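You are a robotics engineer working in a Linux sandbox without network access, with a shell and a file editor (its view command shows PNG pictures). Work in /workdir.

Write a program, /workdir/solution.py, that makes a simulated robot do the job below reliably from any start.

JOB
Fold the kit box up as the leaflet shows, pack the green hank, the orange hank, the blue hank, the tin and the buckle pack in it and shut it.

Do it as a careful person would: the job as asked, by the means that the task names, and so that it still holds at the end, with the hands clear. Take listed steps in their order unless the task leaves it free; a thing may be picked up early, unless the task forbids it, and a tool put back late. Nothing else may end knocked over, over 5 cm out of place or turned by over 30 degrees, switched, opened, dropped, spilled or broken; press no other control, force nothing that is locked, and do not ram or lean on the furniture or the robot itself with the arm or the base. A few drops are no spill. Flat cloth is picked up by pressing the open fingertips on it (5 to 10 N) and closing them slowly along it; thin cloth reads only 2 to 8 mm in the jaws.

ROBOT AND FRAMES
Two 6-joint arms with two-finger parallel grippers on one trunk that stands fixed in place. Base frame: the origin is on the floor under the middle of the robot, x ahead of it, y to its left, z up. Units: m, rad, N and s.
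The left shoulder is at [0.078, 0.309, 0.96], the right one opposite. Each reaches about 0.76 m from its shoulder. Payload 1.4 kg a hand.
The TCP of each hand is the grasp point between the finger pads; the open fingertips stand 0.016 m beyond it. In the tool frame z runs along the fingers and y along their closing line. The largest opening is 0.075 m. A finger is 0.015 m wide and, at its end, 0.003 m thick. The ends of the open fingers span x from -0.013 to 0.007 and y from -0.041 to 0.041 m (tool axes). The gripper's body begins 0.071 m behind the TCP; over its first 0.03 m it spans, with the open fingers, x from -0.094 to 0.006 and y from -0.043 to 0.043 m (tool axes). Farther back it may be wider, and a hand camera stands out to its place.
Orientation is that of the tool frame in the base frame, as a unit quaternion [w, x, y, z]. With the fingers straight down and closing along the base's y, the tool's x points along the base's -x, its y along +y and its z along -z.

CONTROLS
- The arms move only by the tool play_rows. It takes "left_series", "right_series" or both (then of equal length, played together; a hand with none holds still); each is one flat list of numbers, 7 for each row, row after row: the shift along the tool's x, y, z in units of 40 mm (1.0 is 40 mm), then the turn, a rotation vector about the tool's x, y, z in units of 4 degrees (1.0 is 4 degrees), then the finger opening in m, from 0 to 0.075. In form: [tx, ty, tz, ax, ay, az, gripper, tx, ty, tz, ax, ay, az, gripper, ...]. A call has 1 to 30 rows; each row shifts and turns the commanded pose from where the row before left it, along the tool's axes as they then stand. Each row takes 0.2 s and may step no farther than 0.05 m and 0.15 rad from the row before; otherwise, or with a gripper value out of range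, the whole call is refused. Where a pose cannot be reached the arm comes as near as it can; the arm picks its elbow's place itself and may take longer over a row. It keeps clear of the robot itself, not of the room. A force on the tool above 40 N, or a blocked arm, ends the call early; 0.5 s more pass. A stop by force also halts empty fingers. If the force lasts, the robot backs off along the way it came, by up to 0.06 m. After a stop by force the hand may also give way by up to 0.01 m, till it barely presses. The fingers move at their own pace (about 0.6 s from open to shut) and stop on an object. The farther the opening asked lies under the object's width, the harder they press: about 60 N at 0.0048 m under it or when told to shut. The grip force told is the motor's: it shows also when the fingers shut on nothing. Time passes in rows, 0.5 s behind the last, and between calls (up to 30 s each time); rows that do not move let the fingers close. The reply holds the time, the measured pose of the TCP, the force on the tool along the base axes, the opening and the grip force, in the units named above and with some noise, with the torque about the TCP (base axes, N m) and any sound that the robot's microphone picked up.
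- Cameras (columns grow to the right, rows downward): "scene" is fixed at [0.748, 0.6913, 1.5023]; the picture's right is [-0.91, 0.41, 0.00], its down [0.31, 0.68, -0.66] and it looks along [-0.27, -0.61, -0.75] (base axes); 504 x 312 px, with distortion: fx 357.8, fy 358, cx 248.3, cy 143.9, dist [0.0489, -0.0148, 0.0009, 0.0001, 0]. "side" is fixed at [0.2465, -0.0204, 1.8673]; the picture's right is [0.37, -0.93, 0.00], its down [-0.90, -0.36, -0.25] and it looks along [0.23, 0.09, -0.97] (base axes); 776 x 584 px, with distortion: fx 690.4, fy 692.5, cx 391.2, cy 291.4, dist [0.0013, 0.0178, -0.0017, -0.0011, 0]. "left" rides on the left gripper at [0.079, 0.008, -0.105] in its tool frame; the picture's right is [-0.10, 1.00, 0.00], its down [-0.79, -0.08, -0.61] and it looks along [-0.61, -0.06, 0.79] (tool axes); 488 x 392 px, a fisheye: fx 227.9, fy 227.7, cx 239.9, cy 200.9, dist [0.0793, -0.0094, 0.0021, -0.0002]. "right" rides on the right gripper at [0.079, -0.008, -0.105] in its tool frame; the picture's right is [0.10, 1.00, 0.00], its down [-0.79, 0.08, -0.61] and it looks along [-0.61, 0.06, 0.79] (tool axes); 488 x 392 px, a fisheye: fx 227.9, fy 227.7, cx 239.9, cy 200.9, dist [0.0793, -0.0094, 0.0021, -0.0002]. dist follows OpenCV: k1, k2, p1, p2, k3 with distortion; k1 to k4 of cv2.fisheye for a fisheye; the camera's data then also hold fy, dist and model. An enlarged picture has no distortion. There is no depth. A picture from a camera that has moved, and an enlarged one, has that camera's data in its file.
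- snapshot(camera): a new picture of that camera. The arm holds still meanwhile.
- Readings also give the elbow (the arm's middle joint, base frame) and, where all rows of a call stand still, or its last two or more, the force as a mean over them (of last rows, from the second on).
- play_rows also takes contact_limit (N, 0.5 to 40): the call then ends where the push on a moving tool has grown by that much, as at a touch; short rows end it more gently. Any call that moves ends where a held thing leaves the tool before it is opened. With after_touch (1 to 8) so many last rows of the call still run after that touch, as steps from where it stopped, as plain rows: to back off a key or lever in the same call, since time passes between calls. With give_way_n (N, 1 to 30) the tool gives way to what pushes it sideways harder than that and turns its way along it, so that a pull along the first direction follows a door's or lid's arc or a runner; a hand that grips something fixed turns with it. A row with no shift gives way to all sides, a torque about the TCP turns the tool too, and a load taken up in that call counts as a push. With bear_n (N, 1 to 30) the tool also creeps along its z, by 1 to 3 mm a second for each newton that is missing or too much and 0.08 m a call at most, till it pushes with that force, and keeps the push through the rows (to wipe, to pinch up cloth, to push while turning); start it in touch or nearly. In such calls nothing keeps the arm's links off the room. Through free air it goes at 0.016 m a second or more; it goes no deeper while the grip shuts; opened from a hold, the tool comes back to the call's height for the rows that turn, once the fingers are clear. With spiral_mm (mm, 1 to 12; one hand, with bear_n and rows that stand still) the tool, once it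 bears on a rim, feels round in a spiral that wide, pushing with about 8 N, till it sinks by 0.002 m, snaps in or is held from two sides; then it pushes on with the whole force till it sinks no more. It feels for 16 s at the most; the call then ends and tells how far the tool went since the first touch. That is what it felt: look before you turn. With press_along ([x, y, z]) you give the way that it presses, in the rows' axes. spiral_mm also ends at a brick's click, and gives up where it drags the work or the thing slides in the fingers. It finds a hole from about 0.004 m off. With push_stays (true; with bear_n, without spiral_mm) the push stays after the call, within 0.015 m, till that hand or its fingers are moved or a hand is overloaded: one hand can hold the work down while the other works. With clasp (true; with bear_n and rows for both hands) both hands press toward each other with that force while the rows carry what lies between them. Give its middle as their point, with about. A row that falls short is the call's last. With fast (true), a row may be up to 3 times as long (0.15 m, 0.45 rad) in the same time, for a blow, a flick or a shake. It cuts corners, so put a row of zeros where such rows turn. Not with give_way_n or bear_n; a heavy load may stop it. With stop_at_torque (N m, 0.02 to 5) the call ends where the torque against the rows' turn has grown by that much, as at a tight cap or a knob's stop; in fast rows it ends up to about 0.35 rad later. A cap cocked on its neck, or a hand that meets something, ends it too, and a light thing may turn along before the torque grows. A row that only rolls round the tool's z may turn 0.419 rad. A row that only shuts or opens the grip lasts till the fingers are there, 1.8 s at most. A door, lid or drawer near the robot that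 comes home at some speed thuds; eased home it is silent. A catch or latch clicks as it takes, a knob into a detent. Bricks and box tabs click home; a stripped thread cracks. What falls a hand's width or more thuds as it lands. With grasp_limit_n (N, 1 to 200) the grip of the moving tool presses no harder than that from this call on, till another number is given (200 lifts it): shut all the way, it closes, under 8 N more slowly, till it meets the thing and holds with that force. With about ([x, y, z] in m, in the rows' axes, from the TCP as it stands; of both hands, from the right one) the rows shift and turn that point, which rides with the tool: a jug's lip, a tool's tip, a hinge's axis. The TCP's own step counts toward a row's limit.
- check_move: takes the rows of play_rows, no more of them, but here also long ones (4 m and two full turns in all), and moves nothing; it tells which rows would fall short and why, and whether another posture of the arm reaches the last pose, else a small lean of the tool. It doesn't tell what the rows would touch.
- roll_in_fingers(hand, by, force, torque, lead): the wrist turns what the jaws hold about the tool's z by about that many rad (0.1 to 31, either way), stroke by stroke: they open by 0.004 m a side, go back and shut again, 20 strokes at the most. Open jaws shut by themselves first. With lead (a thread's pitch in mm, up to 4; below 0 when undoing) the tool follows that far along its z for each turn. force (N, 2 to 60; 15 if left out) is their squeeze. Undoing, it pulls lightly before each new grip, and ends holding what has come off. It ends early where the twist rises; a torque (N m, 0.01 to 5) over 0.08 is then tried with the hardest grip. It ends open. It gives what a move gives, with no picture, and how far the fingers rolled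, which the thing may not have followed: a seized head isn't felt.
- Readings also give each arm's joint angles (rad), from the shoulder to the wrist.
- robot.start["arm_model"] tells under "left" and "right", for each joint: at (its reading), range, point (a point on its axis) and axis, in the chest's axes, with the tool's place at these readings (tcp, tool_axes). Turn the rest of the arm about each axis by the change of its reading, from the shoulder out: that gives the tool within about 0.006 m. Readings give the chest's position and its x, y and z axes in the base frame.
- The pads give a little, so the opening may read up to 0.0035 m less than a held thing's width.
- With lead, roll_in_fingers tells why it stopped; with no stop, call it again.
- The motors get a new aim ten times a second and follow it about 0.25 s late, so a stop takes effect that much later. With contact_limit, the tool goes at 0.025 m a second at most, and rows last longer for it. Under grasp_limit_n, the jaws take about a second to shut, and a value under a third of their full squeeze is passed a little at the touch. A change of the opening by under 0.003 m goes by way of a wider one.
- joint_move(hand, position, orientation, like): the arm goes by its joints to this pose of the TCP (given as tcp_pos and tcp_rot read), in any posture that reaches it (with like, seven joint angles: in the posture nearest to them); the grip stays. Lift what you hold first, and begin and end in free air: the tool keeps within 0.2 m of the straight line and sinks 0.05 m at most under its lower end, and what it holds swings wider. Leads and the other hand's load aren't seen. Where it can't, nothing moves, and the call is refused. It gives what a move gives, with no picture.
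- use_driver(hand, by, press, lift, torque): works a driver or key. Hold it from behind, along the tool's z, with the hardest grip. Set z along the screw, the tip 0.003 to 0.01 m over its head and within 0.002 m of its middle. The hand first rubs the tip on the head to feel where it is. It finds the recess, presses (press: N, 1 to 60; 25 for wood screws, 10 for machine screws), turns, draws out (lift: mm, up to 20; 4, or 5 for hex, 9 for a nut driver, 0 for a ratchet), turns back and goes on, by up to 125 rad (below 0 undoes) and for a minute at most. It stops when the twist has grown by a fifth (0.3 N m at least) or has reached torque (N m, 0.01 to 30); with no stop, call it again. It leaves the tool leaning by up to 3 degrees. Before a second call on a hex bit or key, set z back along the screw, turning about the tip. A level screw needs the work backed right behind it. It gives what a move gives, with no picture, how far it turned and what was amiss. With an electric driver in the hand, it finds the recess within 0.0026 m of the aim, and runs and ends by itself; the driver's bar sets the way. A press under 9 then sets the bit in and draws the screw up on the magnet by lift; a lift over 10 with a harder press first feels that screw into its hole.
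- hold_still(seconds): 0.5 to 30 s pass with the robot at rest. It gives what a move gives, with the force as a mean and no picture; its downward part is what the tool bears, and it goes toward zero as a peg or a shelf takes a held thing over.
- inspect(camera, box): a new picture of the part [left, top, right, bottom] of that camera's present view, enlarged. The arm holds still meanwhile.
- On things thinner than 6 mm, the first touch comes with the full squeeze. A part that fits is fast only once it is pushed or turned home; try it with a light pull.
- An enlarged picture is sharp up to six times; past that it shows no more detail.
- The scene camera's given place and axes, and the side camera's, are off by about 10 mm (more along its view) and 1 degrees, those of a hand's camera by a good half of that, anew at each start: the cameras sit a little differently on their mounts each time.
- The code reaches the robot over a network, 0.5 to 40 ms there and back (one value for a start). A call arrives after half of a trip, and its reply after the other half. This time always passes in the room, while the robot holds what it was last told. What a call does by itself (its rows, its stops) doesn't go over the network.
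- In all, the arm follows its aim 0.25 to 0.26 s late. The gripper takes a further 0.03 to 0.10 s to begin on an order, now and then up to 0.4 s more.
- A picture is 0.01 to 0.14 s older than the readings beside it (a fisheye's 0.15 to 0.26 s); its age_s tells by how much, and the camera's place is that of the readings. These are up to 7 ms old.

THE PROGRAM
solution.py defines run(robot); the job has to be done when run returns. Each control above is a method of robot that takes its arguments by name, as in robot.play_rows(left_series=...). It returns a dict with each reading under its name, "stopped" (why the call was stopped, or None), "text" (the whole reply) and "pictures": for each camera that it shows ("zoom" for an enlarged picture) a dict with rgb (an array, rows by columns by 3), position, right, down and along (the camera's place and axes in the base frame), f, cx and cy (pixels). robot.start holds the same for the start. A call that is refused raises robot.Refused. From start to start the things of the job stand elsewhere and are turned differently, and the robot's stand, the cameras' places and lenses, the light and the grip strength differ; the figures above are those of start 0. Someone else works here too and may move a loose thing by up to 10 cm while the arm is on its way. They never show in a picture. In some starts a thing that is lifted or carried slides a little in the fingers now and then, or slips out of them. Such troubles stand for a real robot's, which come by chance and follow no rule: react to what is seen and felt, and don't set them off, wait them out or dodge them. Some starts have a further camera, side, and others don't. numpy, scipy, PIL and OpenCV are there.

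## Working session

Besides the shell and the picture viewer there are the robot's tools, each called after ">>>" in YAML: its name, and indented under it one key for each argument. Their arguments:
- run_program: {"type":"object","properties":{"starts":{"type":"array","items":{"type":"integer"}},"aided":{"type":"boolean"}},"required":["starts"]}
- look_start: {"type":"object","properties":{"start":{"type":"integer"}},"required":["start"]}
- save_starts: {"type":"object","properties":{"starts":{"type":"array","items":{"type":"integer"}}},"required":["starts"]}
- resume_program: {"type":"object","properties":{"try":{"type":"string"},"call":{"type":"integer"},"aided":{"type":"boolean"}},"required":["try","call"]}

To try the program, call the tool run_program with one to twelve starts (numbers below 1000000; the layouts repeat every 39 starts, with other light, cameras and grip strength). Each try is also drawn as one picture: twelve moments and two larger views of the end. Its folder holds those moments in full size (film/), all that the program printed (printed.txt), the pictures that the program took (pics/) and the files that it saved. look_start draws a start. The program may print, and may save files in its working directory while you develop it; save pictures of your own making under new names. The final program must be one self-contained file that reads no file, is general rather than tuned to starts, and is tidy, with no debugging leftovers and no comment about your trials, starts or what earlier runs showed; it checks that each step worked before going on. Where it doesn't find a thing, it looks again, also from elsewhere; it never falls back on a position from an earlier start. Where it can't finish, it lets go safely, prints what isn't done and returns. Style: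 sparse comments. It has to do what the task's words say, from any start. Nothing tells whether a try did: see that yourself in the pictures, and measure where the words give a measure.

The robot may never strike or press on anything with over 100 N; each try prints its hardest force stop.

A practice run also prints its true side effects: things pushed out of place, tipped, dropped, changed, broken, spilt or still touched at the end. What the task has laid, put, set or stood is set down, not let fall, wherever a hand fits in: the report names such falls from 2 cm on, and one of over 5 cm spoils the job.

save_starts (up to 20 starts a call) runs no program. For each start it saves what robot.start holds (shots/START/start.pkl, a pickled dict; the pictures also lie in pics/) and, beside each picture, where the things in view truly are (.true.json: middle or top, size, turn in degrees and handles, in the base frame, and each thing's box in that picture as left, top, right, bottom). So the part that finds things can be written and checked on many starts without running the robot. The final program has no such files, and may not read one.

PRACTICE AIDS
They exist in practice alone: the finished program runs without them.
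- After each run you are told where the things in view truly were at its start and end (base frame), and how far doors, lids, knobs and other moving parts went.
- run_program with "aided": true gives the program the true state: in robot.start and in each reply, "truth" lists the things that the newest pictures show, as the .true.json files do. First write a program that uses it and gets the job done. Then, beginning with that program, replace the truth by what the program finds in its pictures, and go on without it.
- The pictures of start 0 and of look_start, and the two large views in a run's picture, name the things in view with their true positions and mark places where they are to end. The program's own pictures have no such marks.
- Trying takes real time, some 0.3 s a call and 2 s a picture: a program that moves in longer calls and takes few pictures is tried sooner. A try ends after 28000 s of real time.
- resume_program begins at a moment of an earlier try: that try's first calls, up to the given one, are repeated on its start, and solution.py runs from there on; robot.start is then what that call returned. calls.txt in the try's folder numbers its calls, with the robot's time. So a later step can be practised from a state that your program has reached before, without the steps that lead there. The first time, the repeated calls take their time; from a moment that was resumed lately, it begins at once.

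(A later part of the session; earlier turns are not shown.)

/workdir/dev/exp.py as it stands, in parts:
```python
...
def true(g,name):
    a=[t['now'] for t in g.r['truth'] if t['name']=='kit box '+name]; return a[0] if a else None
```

```bash
cd /workdir && cat dev/base.py dev/model.py dev/core.py
```

```text
import numpy as np, cv2, pickle, time, os, json
from scipy.spatial.transform import Rotation as Rot
np.set_printoptions(precision=4, suppress=True, linewidth=200)
def Rq(q): return Rot.from_quat([q[1],q[2],q[3],q[0]]).as_matrix()
def qR(R):
    x,y,z,w=Rot.from_matrix(R).as_quat(); return [float(w),float(x),float(y),float(z)]
def expm(v): return cv2.Rodrigues(np.asarray(v,float))[0]
def logm(R): return Rot.from_matrix(R).as_rotvec()
def unit(v): v=np.asarray(v,float); return v/np.linalg.norm(v)
def frame(z,y):
    z=unit(z); y=np.asarray(y,float); y=unit(y-z*(y@z)); return np.c_[np.cross(y,z),y,z]
def Rz(a): return expm([0,0,a])
rad=np.radians; deg=np.degrees
J=[0,1,3,4,5,6]
class Kin:
    def __init__(s,m,chest=(0,0,.96)):
        s.q0=np.array(m['at'])[J]; s.lim=np.array(m['range'])[J]
        s.pt=np.array(m['point'])[J]+chest; s.ax=np.array([unit(a) for a in np.array(m['axis'])[J]])
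        s.p=np.array(m['tcp'])+chest; A=np.array(m['tool_axes']).T; u,_,v=np.linalg.svd(A); s.R=u@v
    def fk(s,q,full=False):
        R=np.eye(3); t=np.zeros(3); P=[];A=[]
        for i in range(6):
            P.append(R@s.pt[i]+t); A.append(R@s.ax[i])
            E=expm(s.ax[i]*(q[i]-s.q0[i])); t=t+R@(s.pt[i]-E@s.pt[i]); R=R@E
        p=R@s.p+t; R=R@s.R
        if full: return p,R,np.array(P),np.array(A)
        return p,R
    def jac(s,q):
        p,R,P,A=s.fk(q,True); return p,R,np.vstack([np.cross(A,p-P).T,A.T])
    def ik(s,p,R,q=None,n=40):
        q=np.array(s.q0 if q is None else q,float)
        for _ in range(n):
            a,B,Jm=s.jac(q); e=np.r_[p-a,.2*logm(R@B.T)]
            if np.linalg.norm(e)<2e-4: break
            Jm[3:]*=.2
            d=Jm.T@np.linalg.solve(Jm@Jm.T+1e-4*np.eye(6),e)
            q=np.clip(q+d*min(1,.5/np.abs(d).max()),s.lim[:,0],s.lim[:,1])
        return q,np.linalg.norm(e)
def project(c,P):
    P=np.asarray(P,float); Q=(P-c['position'])@np.array([c['right'],c['down'],c['along']]).T
    x,y,z=Q[...,0],Q[...,1],Q[...,2]
    if c.get('model')=='fisheye':
        r=np.hypot(x,y)+1e-12; t=np.arctan2(r,z); k=c['dist']; t2=t*t
        d=t*(1+t2*(k[0]+t2*(k[1]+t2*(k[2]+t2*k[3]))))/r; u,v=x*d,y*d
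    else:
        z=np.maximum(z,1e-3); u,v=x/z,y/z
        if 'dist' in c:
            k=c['dist']; r2=u*u+v*v; g=1+r2*(k[0]+r2*(k[1]+r2*k[4]))
            u,v=u*g+2*k[2]*u*v+k[3]*(r2+2*u*u), v*g+k[2]*(r2+2*v*v)+2*k[3]*u*v
    return np.stack([c['f']*u+c['cx'],c.get('fy',c['f'])*v+c['cy']],-1)
def loadpic(path):
    c=json.load(open(path+'.json')); c={k:(np.array(v,float) if isinstance(v,list) else v) for k,v in c.items()}
    c['rgb']=cv2.imread(path+'.png')[...,::-1].copy(); return c
def save(path,rgb): cv2.imwrite(path,np.ascontiguousarray(rgb[...,::-1]))
def sheet(ims,cols,path,scale=1):
    ims=[cv2.resize(i,None,fx=scale,fy=scale,interpolation=cv2.INTER_AREA if scale<1 else cv2.INTER_CUBIC) for i in ims]
    h=max(i.shape[0] for i in ims); w=max(i.shape[1] for i in ims); n=-(-len(ims)//cols)
    W=np.full((n*h,cols*w,3),255,np.uint8)
    for k,i in enumerate(ims):
        W[k//cols*h:k//cols*h+i.shape[0],k%cols*w:k%cols*w+i.shape[1]]=i
        cv2.putText(W,str(k),(k%cols*w+3,k//cols*h+14),0,.5,(255,0,0),1)
    save(path,W)
def zoom(robot,name,c,P,half):
    u=project(c,P); H,W=c['rgb'].shape[:2]; hy=half*H/W if name in('side','scene') else half
    x=np.clip(u[0],half,W-half); y=np.clip(u[1],hy,H-hy)
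    return robot.inspect(camera=name,box=[int(x-half),int(y-hy),int(x+half),int(y+hy)])['pictures']['zoom']
from base import *
TH=.003
def mm(a): return np.array(a,float)/1000
def both(a): return a+[(-x,y) for x,y in a[::-1]]
def flip(a,sx,sy=1): return [(x*sx,y*sy) for x,y in a]
SIDE=[(101.5,-79),(154.5,-79),(154.5,79),(101.5,79)]
EAR=[(105,78.3),(153,78.3),(153,118.5),(143,138.2),(105,138.2)]
WING=[(97,141.3),(106,143),(115.2,149),(124.5,159.5),(133.3,173.5),(142,190.8),(142,263.9),(97,281)]
PANELS={'base':(None,None,None,both([(101.5,-81.5),(101.5,81.5)])),
 'front':('base',(0,-81.5),(-1,0),both([(103,-135.5),(103,-81.5)])),
 'top':('front',(0,-134.5),(-1,0),both([(98.6,-141.4),(98.8,-134.5)])),
 'inner':('top',(0,-141.4),(-1,0),both([(39,-193),(41,-196),(71,-196),(73,-193),(96,-193),(98.6,-141.4)])),
 'back':('base',(0,81.5),(1,0),both([(101.5,81.5),(101.5,135.5)])),
 'lid':('back',(0,134.5),(1,0),both([(98,134.5),(98,289)])),
 'flap':('lid',(0,287.6),(1,0),both([(92.6,287.6),(80.6,333)]))}
for s,n in((1,'R'),(-1,'L')):
    PANELS['side'+n]=('base',(s*101.5,0),(0,-s),flip(SIDE,s))
    PANELS['earF'+n]=('side'+n,(0,-78.3),(-1,0),flip(EAR,s,-1))
    PANELS['earB'+n]=('side'+n,(0,78.3),(1,0),flip(EAR,s))
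    PANELS['wing'+n]=('lid',(s*97,0),(0,-s),flip(WING,s))
HALF=[(0,-193),(39,-193),(41,-196),(71,-196),(73,-193),(96,-193),(98.8,-135.5),(103,-135.5),None,(105,-138.2),(143,-138.2),(153,-118.5),(153,-79),(154.5,-79),(154.5,79),(153,79),(153,118.5),(143,138.2),(105,138.2),None,(98,141.5)]+WING[1:-1]+[(98,280.6),(98,289),(92.2,289),(80.6,333),(0,333)]
def outline(step=.006):
    P=[];N=[]
    for s in(1,-1):
        for a,b in zip(HALF,HALF[1:]):
            if a is None or b is None: continue
            a,b=mm(a),mm(b); L=np.linalg.norm(b-a)
            if L<.008: continue
            n=max(1,int(L/step)); d=(b-a)/L
            for t in (np.arange(n)+.5)/n:
                p=a+(b-a)*(.5+(t-.5)*(1-.003/L)); P.append([s*p[0],p[1],TH]); N.append([s*d[1],-d[0],0])
    return np.array(P),np.array(N)
def poses(ang):
    T={}
    for n,(par,piv,ax,_) in PANELS.items():
        if par is None: T[n]=(np.eye(3),np.zeros(3)); continue
        R,t=T[par]; E=expm(np.array([*ax,0.])*rad(ang.get(n,0))); p=np.r_[mm(piv),TH/2]
        T[n]=(R@E,t+R@(p-E@p))
    return T
def polys(ang,z=TH/2):
    T=poses(ang)
    return {n:np.c_[mm(v[3]),np.full(len(v[3]),z)]@T[n][0].T+T[n][1] for n,v in PANELS.items()}
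def draw(c,R,t,ang,im=None,col=(0,255,0),k=1):
    im=cv2.resize(c['rgb'],None,fx=k,fy=k,interpolation=cv2.INTER_CUBIC) if im is None else im
    for n,P in polys(ang).items():
        Q=np.concatenate([np.linspace(a,b,8) for a,b in zip(P,np.roll(P,-1,0))])
        u=(project(c,Q@R.T+t)+.5)*k-.5
        cv2.polylines(im,[np.round(u*16).clip(-1e6,1e6).astype(np.int32)],True,col,1,cv2.LINE_AA,4)
    return im
def sample(im,u):
    u=u.astype(np.float32); return cv2.remap(im,u[...,0],u[...,1],cv2.INTER_LINEAR,borderMode=cv2.BORDER_CONSTANT,borderValue=0)
def white(c):
    im=c['rgb'].astype(np.float32); s=im.sum(2)+1; sat=(im.max(2)-im.min(2))/s*3
    m=(sat<.22)&(s>np.percentile(s,70))
    w=np.median(im[m],0) if m.sum()>50 else np.ones(3)*200
    return im/w.astype(np.float32)
def fitflat(c,R,t,widths=(25,12,6,3,2)):
    im=white(c); br=im[...,0]-im[...,2]; lum=im.mean(2); P,N=outline()
    for w in widths:
        X=P@R.T+t; u=project(c,X); tn=project(c,X+np.cross([0,0,1],N)@R.T*.001)-u; n=project(c,X+N@R.T*.001)-u
        tn/=np.linalg.norm(tn,axis=1)[:,None]; m=np.c_[tn[:,1],-tn[:,0]]; n=m*np.sign((m*n).sum(1))[:,None]
        s=np.arange(-w-4,w+4.01,.5); U=u[:,None]+s[None,:,None]*n[:,None]
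        B=sample(br,U); L=sample(lum,U); Bs=cv2.GaussianBlur(B,(9,1),1.6)
        g=Bs[:,:-4]-Bs[:,4:]; g=g[:,6:-6]; k=g.argmax(1); i=np.arange(len(u)); k1=k.clip(1,g.shape[1]-2)
        a,b,d=g[i,k1-1],g[i,k1],g[i,k1+1]; off=s[k1+8]+.5*np.clip(.5*(a-d)/(a-2*b+d-1e-9),-1,1)
        ok=(b>.06)&(k==k1)&(L[i,(k1+15).clip(0,len(s)-1)]>.45)&(L[i,k1+1]>.25)&(Bs[i,k1+1]>.12)
        if ok.sum()<20: return R,t,0,9
        tgt=u+off[:,None]*n
        for _ in range(4):
            X=P[ok]@R.T+t; u0=project(c,X); r=((tgt[ok]-u0)*n[ok]).sum(1); cen=c['position']
            Jm=np.stack([((project(c,X+d)-u0)*n[ok]).sum(1)/1e-4 for d in [*np.eye(3)*1e-4]+[np.cross(e*1e-4,X-cen) for e in np.eye(3)]],1)
            W=1/(1+(r/(w*.3))**2)
            d=np.linalg.solve(Jm.T@(Jm*W[:,None])+np.diag([1/.02**2]*3+[1/.1**2]*3)*w,Jm.T@(W*r))
            E=expm(d[3:]); R=E@R; t=E@(t-cen)+cen+d[:3]
    return R,t,int((abs(r)<1).sum()),float(np.median(abs(r)))
from model import *
TABLE=.74; TIP=.016; OPEN=.075
HANDS=('left','right')
HINGES=[n for n in PANELS if n!='base']
NA=22
STIFF=np.array([80,80,80,10,10,10.])
LAG=np.array([.005,.014,.009,.006,.008,.008])
def skew(v): return np.array([[0,-v[2],v[1]],[v[2],0,-v[0]],[-v[1],v[0],0]])
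def inside(poly,p,tol=0):
    a=poly; b=np.roll(poly,-1,0); d=b-a; d=d/np.linalg.norm(d,axis=1)[:,None]
    s=np.sign(np.sum(a[:,0]*b[:,1]-a[:,1]*b[:,0]))
    return (s*(d[:,0]*(p[:,None,1]-a[:,1])-d[:,1]*(p[:,None,0]-a[:,0]))>-tol).all(1)
HULL={n:cv2.convexHull(np.array(v[3],np.float32))[:,0].astype(float)/1000 for n,v in PANELS.items()}
def rims(step=.006):
    out={}
    for n,(par,piv,ax,poly) in PANELS.items():
        A=mm(poly); B=np.roll(A,-1,0); s=np.sign(np.sum(A[:,0]*B[:,1]-A[:,1]*B[:,0])); rows=[]
        for a,b in zip(A,B):
            L=np.linalg.norm(b-a)
            if L<.008: continue
            k=max(1,int(L/step)); d=(b-a)/L
            rows+=[[*(a+(b-a)*(.5+(t-.5)*(1-.004/L))),s*d[1],-s*d[0]] for t in (np.arange(k)+.5)/k]
        if rows: out[n]=np.array(rows)
    return out
RIMS=rims()
def cast(T,eye,X):
    """Nearest panel on the rays from eye through X, and its distance as a share of the way to X."""
    best=np.full(len(X),np.inf); who=np.full(len(X),-1)
    for i,(n,(R,t)) in enumerate(T.items()):
        e=R.T@(eye-t); D=(X-eye)@R
        for z in(0,TH):
            s=(z-e[2])/(D[:,2]+1e-12); hit=(s>0)&(s<best)&inside(HULL[n],e[:2]+s[:,None]*D[:,:2])
            best[hit]=s[hit]; who[hit]=i
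    return who,best
class World:
    """Kalman filter over both arms' errors, the box's place and its creases."""
    def __init__(s,start):
        s.kin={h:Kin(start['arm_model'][h]) for h in HANDS}
        arm=[.01,.012,.012,.04,.04,.04]+list(rad([.08,.1,.4,.7]))+[.0015]*3+[.008,.014,.004]+[.004,.004,.006]+[.011]*3
        s.P=np.diag(np.square(arm*2+[1,1,3]+[1e-3]*len(HINGES))); s.x=np.zeros(len(s.P))
        s.box=slice(2*NA,None)
    def err(s,h,x=None): k=HANDS.index(h)*NA; return (s.x if x is None else x)[k:k+NA]
    def tool(s,h,q,e=None,jac=False):
        K=s.kin[h]; e=s.err(h) if e is None else e
        p,R,P,A=K.fk(q,True)
        c=np.array([(P[1]+P[2])/2,(P[2]+P[3])/2,P[4],P[5],p+R@[-.04,0,-.09]]); m=np.array([1.4,1,.45,.4,.7])*9.81
        tau=np.array([A[j]@np.cross(m[j-1:]@(c[j-1:]-P[j]),[0,0,-1]) for j in(1,2,3,4)])
        d=e[:6].copy(); d[1:5]+=e[6:10]*tau
        p,R,Jm=K.jac(q+d); E=expm(e[13:16]); p=P[0]+E@(p-P[0])+e[10:13]; R=E@R
        if not jac: return p,R
        return p,R,np.hstack([Jm,Jm[:,1:5]*tau,np.block([[np.eye(3),-skew(p-P[0])],[np.zeros((3,3)),np.eye(3)]])])
    def joints(s,h,p,R,q,n=40):
        K=s.kin[h]; q=np.array(q,float)
        for _ in range(n):
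            a,B,Jm=s.tool(h,q,jac=True); Jm=Jm[:,:6].copy(); e=np.r_[p-a,.2*logm(R@B.T)]
            if np.linalg.norm(e)<1e-4: break
            Jm[3:]*=.2; d=Jm.T@np.linalg.solve(Jm@Jm.T+1e-4*np.eye(6),e)
            q=np.clip(q+d*min(1,.5/np.abs(d).max()),K.lim[:,0]+.02,K.lim[:,1]-.02)
        return q,np.linalg.norm(e)
    def camera(s,v,x=None):
        """The picture's camera at its true place, and how that place moves with the arm's errors."""
        h=v['hand']; e=s.err(h,x); p,R,Jm=s.tool(h,v['q'],e[:],True)
        pos=p+R@(v['mount']+e[16:19]); A=R@expm(e[19:22])@v['axes']
        H=np.zeros((6,len(s.x))); k=HANDS.index(h)*NA
        Jm[:3]-=skew(pos-p)@Jm[3:]; H[:,k:k+16]=Jm; H[:3,k+16:k+19]=R; H[3:,k+19:k+22]=R
        return {**v,'position':pos,'right':A[:,0],'down':A[:,1],'along':A[:,2]},H
    def frame(s,b=None):
        b=s.x[s.box] if b is None else b
        return Rz(b[2]),np.array([b[0],b[1],TABLE])
    def angles(s,b=None):
        b=s.x[s.box] if b is None else b
        return dict(zip(HINGES,deg(b[3:])))
    def panels(s,b=None):
        R,t=s.frame(b); return {n:(R@A,R@a+t) for n,(A,a) in poses(s.angles(b)).items()}
    def loosen(s,shift=0,turn=0,**creases):
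        k=2*NA; s.P[[k,k+1,k+2],[k,k+1,k+2]]+=np.square([shift,shift,rad(turn)])
        for n,(a,sd) in creases.items():
            i=k+3+HINGES.index(n); s.x[i]=rad(a); s.P[i]=0; s.P[:,i]=0; s.P[i,i]=rad(sd)**2
    def tips(s,v,U):
        h=v['hand']; k=HANDS.index(h)*NA+16; X=np.array([[.0057,-.0395,TIP],[.0057,.0395,TIP]])
        def f(e):
            A=expm(e[3:])@v['axes']
            return project({**v,'position':v['mount']+e[:3],'right':A[:,0],'down':A[:,1],'along':A[:,2]},X).ravel()
        x0=s.x.copy()
        for _ in range(3):
            e=s.x[k:k+6]; H=np.zeros((4,len(s.x))); H[:,k:k+6]=np.array([(f(e+d)-f(e))/1e-5 for d in np.eye(6)*1e-5]).T
            G=s.P@H.T@np.linalg.inv(H@s.P@H.T+np.eye(4)*.4**2); s.x=x0+G@(U.ravel()-f(e)+H@(s.x-x0))
        s.P-=G@H@s.P
    def edges(s,c,b):
        """Card edges that stand against the background in this view."""
        T=s.panels(b); eye=c['position']; X=[];D=[];O=[];own=[]
        for i,(n,(R,t)) in enumerate(T.items()):
            if n not in RIMS: continue
            r=RIMS[n]; e=R.T@(eye-t); z=np.where((((e[:2]-r[:,:2])*r[:,2:]).sum(1)>0)==(e[2]>TH/2),0,TH)
            X.append(np.c_[r[:,:2],z]@R.T+t); D.append(np.c_[-r[:,3],r[:,2],0*z]@R.T)
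            O.append(np.c_[r[:,2:],(z-TH/2)/TH]@R.T); own+=[i]*len(z)
        X,D,O=map(np.vstack,(X,D,O)); own=np.array(own); ray=X-eye; dist=np.linalg.norm(ray,axis=1)[:,None]
        N=np.cross(D,ray); N/=np.linalg.norm(N,axis=1)[:,None]+1e-12; N*=np.sign((N*O).sum(1))[:,None]
        free=(cast(T,eye,X+N*dist*.003)[0]<0)&(cast(T,eye,X+N*dist*.022)[0]<0)
        u=project(c,X); H,W=c['rgb'].shape[:2]
        ok=free&(u[:,0]>4)&(u[:,0]<W-5)&(u[:,1]>4)&(u[:,1]<H-5)&(ray@c['along']>.2*dist[:,0])
        return X[ok],D[ok],N[ok],own[ok]
    def motion(s,X,own,b):
        """How points on the panels move with the box's place and creases."""
        T=s.panels(b); M=np.zeros((len(X),3,len(b))); M[:,0,0]=M[:,1,1]=1; M[:,:,2]=np.cross([0,0,1],X-T['base'][1])
        for i,n in enumerate(PANELS):
            m=own==i
            while n!='base' and m.any():
                par,piv,ax,_=PANELS[n]; R,t=T[par]
                M[m,:,3+HINGES.index(n)]=np.cross(R@[*ax,0],X[m]-R@np.r_[mm(piv),TH/2]-t); n=par
        return M
    def fit(s,v,widths=(20,14,10,7,5,3,2,2),keep=True):
        im=white(v); br=im[...,0]-im[...,2]; lum=im.mean(2); nb=len(s.x)-2*NA
        c0,Hc=s.camera(v); H=np.vstack([Hc,np.eye(len(s.x))[s.box]]); b0=s.x[s.box].copy()
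        S=H@s.P@H.T+np.diag(np.square([.0006]*3+[.0025]*3+[1e-5]*nb)); Si=np.linalg.inv(S); d=np.zeros(6+nb)
        for w in widths:
            E=expm(d[3:6]); c={**c0,'position':c0['position']+d[:3],**{k:E@c0[k] for k in('right','down','along')}}; b=b0+d[6:]
            X,D,N,own=s.edges(c,b)
            if len(X)<10: return 0,0,c
            u=project(c,X); G=np.stack([(project(c,X+e)-u)/1e-4 for e in np.eye(3)*1e-4],2)
            tn=np.einsum('nij,nj->ni',G,D); tn/=np.linalg.norm(tn,axis=1)[:,None]+1e-9; n=np.c_[tn[:,1],-tn[:,0]]
            g=np.einsum('ni,nij->nj',n,G); sg=np.sign((g*N).sum(1))[:,None]; n*=sg; g*=sg
            Jm=np.c_[-g,-np.cross(X-c['position'],g),np.einsum('nj,njk->nk',g,s.motion(X,own,b))]
            o=np.arange(-w-4,w+4.01,.5); U=u[:,None]+o[None,:,None]*n[:,None]
            B=cv2.GaussianBlur(sample(br,U),(9,1),1.6); L=sample(lum,U)
            gr=(B[:,:-4]-B[:,4:])[:,6:-6]; gr=gr*((L[:,15:-1]>.45)&(B[:,1:-15]>.1)&(B[:,15:-1]<.6*B[:,1:-15]))+1e-6
            k=(gr*(1-.3*(o[8:-8]/w)**2)).argmax(1); i=np.arange(len(u)); k1=k.clip(1,gr.shape[1]-2)
            a0,a1,a2=gr[i,k1-1],gr[i,k1],gr[i,k1+1]; off=o[k1+8]+.5*np.clip(.5*(a0-a2)/(a0-2*a1+a2-1e-9),-1,1)
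            ok=(a1>.04)&(k==k1); step=np.zeros(len(d))
            for _ in range(4):
                r=off-Jm@step; W=ok/(1+(r/(w*.3))**2)/(.5*w)**2
                info=Jm.T@(Jm*W[:,None]); step=np.linalg.solve(info+Si,Jm.T@(W*off)-Si@d)
            d+=step
        good=int((ok&(abs(r)<1)).sum()); seen=int((L.min(1)>.3).sum()); s.last=(d,S,np.linalg.inv(info+Si),u,ok&(abs(r)<1))
        if keep and good>25:
            G=s.P@H.T@Si; s.x=s.x+G@d; s.P=s.P-G@(S-np.linalg.inv(info+Si))@G.T; s.P=(s.P+s.P.T)/2
        return good,seen,c
def apexes(v):
    X=np.array([[.0057,-.0395,TIP],[.0057,.0395,TIP]]); A=v['axes']
    U=project({**v,'position':v['mount'],'right':A[:,0],'down':A[:,1],'along':A[:,2]},X); out=[]
    g=v['rgb'].astype(np.float32).max(2)
    for u in U:
        x0,y0=int(u[0]),int(u[1]); w=cv2.resize(g[y0-30:y0+45,x0-30:x0+31],None,fx=4,fy=4,interpolation=cv2.INTER_CUBIC)
        th=(np.percentile(w[-60:],20)+np.percentile(w[:120],30))/2
        n,l=cv2.connectedComponents((w<th).astype(np.uint8)); low=l[-8:][l[-8:]>0]
        if not len(low): return None
        ys,xs=np.nonzero(l==np.bincount(low).argmax()); top=ys.min()
        if top<8 or np.ptp(xs[ys<top+16])>48: return None
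        out.append([(xs[ys<top+8].mean()+.5)/4+x0-30.5,top/4+y0-30.5])
    out=np.array(out); d=out-U
    return out if abs(d[0,1]-d[1,1])<4.5 and abs(d[0,0]-d[1,0])<18 else None
class Rig:
    def __init__(s,robot):
        s.robot=robot; s.w=World(robot.start); s.q={}; s.r=None; s.note(robot.start)
        s.cmd={h:s.q[h].copy() for h in HANDS}; s.lead={h:np.zeros(6) for h in HANDS}; s.bend={h:np.zeros(6) for h in HANDS}; s.push={h:np.zeros(6) for h in HANDS}; s.grip={h:min(OPEN,robot.start[h+'_width']) for h in HANDS}
    def note(s,r):
        s.r=r
        for h in HANDS: s.q[h]=s.w.kin[h].ik(np.array(r[h+'_tcp_pos']),Rq(r[h+'_tcp_rot']),np.array(r[h+'_joint angles'])[J])[0]
        return r
    def pose(s,h): return s.w.tool(h,s.q[h])
    def aim(s,h): return s.w.tool(h,s.cmd[h])
    def force(s,h): return np.array(s.r[h+'_contact_force'])
    def view(s,h,c=None):
        c=s.robot.snapshot(camera=h)['pictures'][h] if c is None else c
        p,R=s.w.kin[h].fk(s.q[h]); A=np.c_[c['right'],c['down'],c['along']]
        return {**c,'hand':h,'q':s.q[h].copy(),'mount':R.T@(c['position']-p),'axes':R.T@A}
    def sent(s,h): return s.w.kin[h].fk(s.cmd[h]+s.lead[h]+s.bend[h])
    def play(s,paths,**kw):
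        n=max(len(v) for v in paths.values()); paths={h:list(v)+[v[-1]]*(n-len(v)) for h,v in paths.items()}
        for k in range(0,n,30):
            args={}
            for h,v in paths.items():
                p,R=s.sent(h); rows=[]
                for q,w,*f in v[k:k+30]:
                    s.lead[h]=np.clip(s.lead[h]+3*(q-s.cmd[h]),-LAG,LAG); s.cmd[h]=q; s.grip[h]=w
                    s.push[h]=f[0] if f else np.zeros(6); _,B,Jm=s.w.kin[h].jac(q)
                    s.bend[h]=Jm.T@s.push[h]/STIFF
                    a,B=s.sent(h); rows+=[*(R.T@(a-p)/.04),*(logm(R.T@B)/rad(4)),float(np.clip(w,0,OPEN))]; p,R=a,B
                args[h+'_series']=[round(float(x),5) for x in rows]
            r=s.note(s.robot.play_rows(**args,**kw))
            if r['stopped']:
                for h in paths: s.cmd[h]=s.q[h].copy(); s.lead[h]=np.zeros(6); s.bend[h]=np.zeros(6); s.push[h]=np.zeros(6)
                return r['stopped']
    def line(s,h,pts,speed=.15,spin=.5):
        """Rows along straight pieces through pts, each (TCP, axes, opening, push)."""
        q=s.cmd[h]; p,R=s.aim(h); w=s.grip[h]; f=s.push[h]; out=[]
        for a,B,g,*F in pts:
            g=w if g is None else g; F=F[0] if F else np.zeros(6); rv=logm(B@R.T)
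            n=int(np.ceil(max(np.linalg.norm(a-p)/speed/.2,np.linalg.norm(rv)/spin/.2,np.linalg.norm(F-f)/4,.01)))
            for t in np.arange(1,n+1)/n:
                q,e=s.w.joints(h,p+(a-p)*t,expm(rv*t)@R,q); out.append((q,g,f+(F-f)*t))
                if e>.003: raise ValueError(f'out of reach {h} {p+(a-p)*t} {e:.4f} {q}')
            p,R,w,f=a,B,g,F
        return out
    def settle(s,hands,tol=.0012,tries=3):
        for _ in range(tries):
            args={}
            for h in hands:
                K=s.w.kin[h]; (a,A),(b,B)=K.fk(s.cmd[h]),K.fk(s.q[h])
                if np.linalg.norm(a-b)<tol: continue
                e=s.cmd[h]-s.q[h]; old=s.lead[h]; p,R=s.sent(h)
                s.lead[h]=np.where(abs(e)<.0012,old,np.where(e*old>0,old+.8*e,np.sign(e)*LAG*.8)).clip(-2*LAG,2*LAG)
                a,B=s.sent(h)
                args[h+'_series']=[round(float(x),5) for x in(*(R.T@(a-p)/.04),*(logm(R.T@B)/rad(4)),s.grip[h])]
            if not args: return
            s.note(s.robot.play_rows(**args))
    def swing(s,h,q1,w=None,q0=None):
        q0=s.cmd[h] if q0 is None else q0; K=s.w.kin[h]; w=s.grip[h] if w is None else w
        for n in range(1,80):
            Q=[q0+(q1-q0)*t for t in np.arange(n+1)/n]; F=[K.fk(q) for q in Q]
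            if all(np.linalg.norm(a[0]-b[0])<.038 and np.linalg.norm(logm(a[1].T@b[1]))<.115 for a,b in zip(F,F[1:])): break
        return [(q,w) for q in Q[1:]]
```

```bash
cd /workdir && cat dev/exp.py dev/last.py solution.py
```

```text
from core import *
LOG=open('log.txt','a') if 'runs' in os.getcwd() else None
def log(*a): print(*a,file=LOG,flush=True)
DOWN=frame([0,0,-1],[0,1,0])
def show(g,v,name,k=1):
    c=g.w.camera(v)[0]; save(name,draw(c,*g.w.frame(),g.w.angles(),k=k))
def calib(g,b):
    w=g.w; w.x[2*NA:2*NA+3]=b; w.P[2*NA:2*NA+3,2*NA:2*NA+3]=np.diag([.01,.01,.03])**2
    R0,t0=w.frame()
    for k,(p,yaw,pitch,roll) in enumerate([([.36,.2,.95],.6,0,0),([.46,.17,.86],0,.5,.3),([.42,.16,.84],1.3,.1,-.3)]):
        paths={}
        for h,sg in zip(HANDS,(1,-1)):
            R=Rz(-sg*yaw)@expm([sg*roll,-pitch,0])@DOWN; q,e=w.joints(h,np.array(p)*[1,sg,1]+[0,.03,0],R,g.cmd[h]); paths[h]=g.swing(h,q,OPEN); paths[h]+=paths[h][-1:]*2
        g.play(paths)
        for h in HANDS:
            v=g.view(h); U=apexes(v)
            if U is not None: w.tips(v,U)
            w.fit(v,(30,24,18,14,10,7,5,3,2,2))
    for h in HANDS: log(h,deg(w.err(h)[:6]),w.err(h)[16:19])
def keep(g,name):
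    pickle.dump((g.w.x,g.w.P,g.cmd,g.lead,g.bend,g.push,g.grip,g.w.kin),open(name,'wb'))
def restore(robot,name):
    if 'arm_model' not in robot.start: robot.start['arm_model']=pickle.load(open('/workdir/shots/0/start.pkl','rb'))['arm_model']
    g=Rig(robot); g.w.x,g.w.P,g.cmd,g.lead,g.bend,g.push,g.grip,g.w.kin=pickle.load(open(name,'rb')); g.push={h:np.r_[v,0,0,0][:6] for h,v in g.push.items()}; return g
def state(g,tag,hs=HANDS,off=(0,0)):
    o=np.array([*off,TIP])
    R0,t0=g.w.frame(); f=lambda v:' '.join('%.1f'%x for x in v); out=[tag]
    for h in hs:
        p,R=g.pose(h); a,B=g.aim(h); CALLS.append((h,g.cmd[h]+g.lead[h]+g.bend[h]-g.q[h],-g.w.kin[h].jac(g.q[h])[2].T@np.r_[g.force(h),g.r[h+'_torque']]))
        out+=[h[0].upper(),'tip',f(R0.T@(p+R@o-t0)*1e3),'| aim-tip',f(R0.T@(a+B@o-p-R@o)*1e3),'| F',f(R0.T@g.force(h)),'| w %.1f g %.1f'%(g.r[h+'_width']*1e3,g.r[h+'_grip_force'])]
    out+=[g.r['stopped'] or '']+[l for l in g.r['text'].split('\n') if 'sound' in l or 'hear' in l or 'short' in l]
    if 'truth' in g.r: out+=[{t['name'][8:]:round(t['now'],1) for t in g.r['truth'] if 'now' in t and t['name'].startswith('kit') and abs(t['now'])>.6},[(t['centre'][:2],t['yaw']) for t in g.r['truth'] if t['name']=='kit box']]
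    log(*out)
def at(g,tip,z,y,w=None,F=(0,0,0),off=(0,0)):
    """pose from box-frame tip place (mm), finger direction and closing line"""
    R0,t0=g.w.frame(); R=R0@frame(z,y); p=R0@mm(tip)+t0-R@[off[0],off[1],TIP]
    F=R0@np.array(F,float); return p,R,w,np.r_[F,np.cross(R@[off[0],off[1],TIP],F)]
def goto(g,d):
    paths={}
    for h,(p,R,w,_) in d.items():
        q,e=g.w.joints(h,p,R,g.cmd[h]); assert e<.002,(h,e,q); paths[h]=g.swing(h,q,w)
    return g.play(paths)
VIEWS=[]; CALLS=[]
_view=Rig.view
def view(s,h,c=None):
    v=_view(s,h,c); v['truth']=s.r.get('truth'); v['state']=(s.w.x.copy(),s.w.P.copy()); VIEWS.append(v); return v
Rig.view=view
def dump(robot): pickle.dump((robot.start.get('arm_model'),VIEWS,CALLS),open('data.pkl','wb'))

_note=Rig.note
def note(s,r):
    _note(s,r); return r
class Spy:
    """saves the rig's state before each call, keyed by the robot's time"""
    def __init__(s,g): s.g=g; s.robot=g.robot; s.start=g.robot.start; s.Refused=g.robot.Refused; os.makedirs('st',exist_ok=True)
    def __getattr__(s,n):
        f=getattr(s.robot,n)
        def call(**k):
            r=f(**k)
            if 't' in r: keep(s.g,'st/%.1f.pkl'%r['t'])
            return r
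        return call
def resume(robot,run):
    import glob
    f=min(glob.glob(f'/workdir/runs/{run}*/st/*.pkl'),key=lambda x:abs(float(os.path.basename(x)[:-4])-robot.start['t'])); log('from',f,robot.start['t'])
    g=restore(robot,f); return g
_restore=restore
def restore(robot,name):
    g=_restore(robot,name); g.robot=Spy(g); return g
def true(g,name):
    a=[t['now'] for t in g.r['truth'] if t['name']=='kit box '+name]; return a[0] if a else None
import sys,glob,os; sys.path.insert(0,'/workdir/dev')
from base import *
d=sorted(glob.glob('/workdir/runs/*'))[-1]; print(d)
if os.path.exists(d+'/log.txt'): print(open(d+'/log.txt').read()[-9000:])
a=sys.argv[1:]; f=[x for x in sorted(glob.glob(d+'/pics/*.png')) if '/000_' not in x]
if a: f=eval('f[%s]'%a[0])
sheet([cv2.imread(x)[...,::-1] for x in f],int(a[1]) if len(a)>1 else 4,'/workdir/pics/a.png',float(a[2]) if len(a)>2 else 1)
import sys; sys.path.insert(0,'/workdir/dev')
from exp import *
def run(robot):
    g=restore(robot,'/workdir/runs/010_start0/cal.pkl'); h='right'; robot=g.robot; w=g.w
    def P(t,z=3,wd=.072,N=0,ww=None):
        return at(g,[-88,-30,z],[-np.sin(rad(t)),0,-np.cos(rad(t))],[-1,0,0],wd,(0,0,-N),(0,-(ww or wd)/2))
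    goto(g,{h:P(-2,30),'left':at(g,[-128,175,25],[0,-.9,-1],[1,0,0],OPEN)}); g.settle(HANDS); w.fit(g.view(h)); c=g.view('left'); c=w.camera(c)[0]
    R0,t0=w.frame()
    def pic(): zoom(robot,'left',c,R0@mm([-135,-30,8])+t0,38)
    g.play({h:g.line(h,[P(-2,4),P(-2,3,N=25)],.04)}); state(g,'press',[h],(0,-.036)); pic()
    g.play({h:g.line(h,[P(-2,3,0,25,.067)])*8},grasp_limit_n=18); state(g,'close',[h],(0,-.0335)); pic()
    for t in (1,3,5,7,9,11,14,17,20):
        g.play({h:g.line(h,[P(t,3,0,27,.067)],spin=.25)}); state(g,'t%d'%t,[h],(0,-.0335)); pic()
        if g.r[h+'_width']<.05: break
    g.play({h:g.line(h,[P(t,3,0.075,0,.075),P(t,50,0.075,0,.075)])}); state(g,'off',[h]); pic()
```

View /workdir/start0/pics/000_side.png

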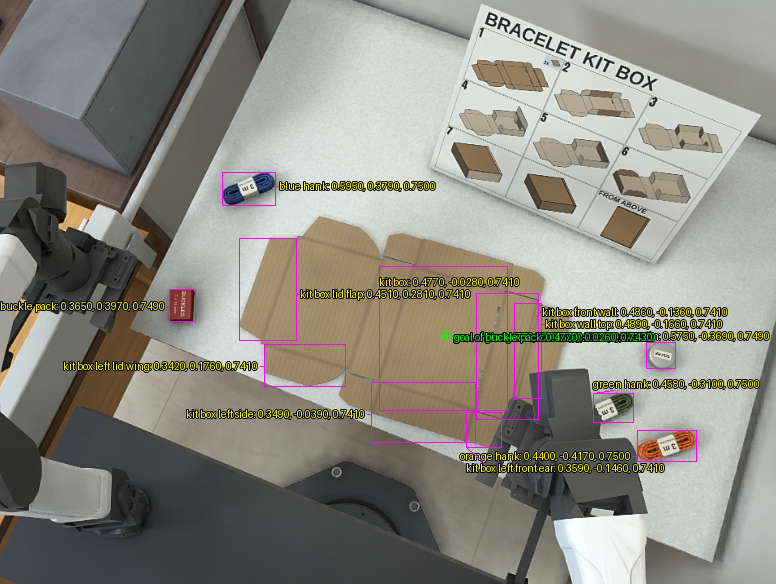

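View /workdir/start0/pics/000_scene.png

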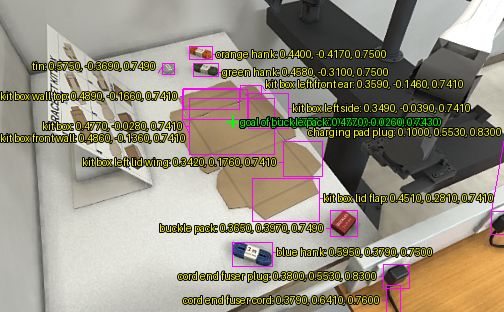

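```bash
cd /workdir && ls shots/0 shots/0/pics pics runs/021_start0 | head -90; python3 -c "
import json
d=json.load(open('shots/0/pics/000_side.true.json'))
for t in d: print(t)
" | cut -c1-400
```

```text
pics:
a.png
b.png
leaf0.png
leaf1.png
rect.png
scenes0.png
scenes1.png
sides0.png
sides1.png

runs/021_start0:
calls.txt
film
film.png
log.txt
pics
printed.txt
solution.py
st

shots/0:
pics
start.pkl

shots/0/pics:
000_left.json
000_left.png
000_left.true.json
000_right.json
000_right.png
000_right.true.json
000_scene.json
000_scene.png
000_scene.true.json
000_side.json
000_side.png
000_side.true.json
time_s
things
```

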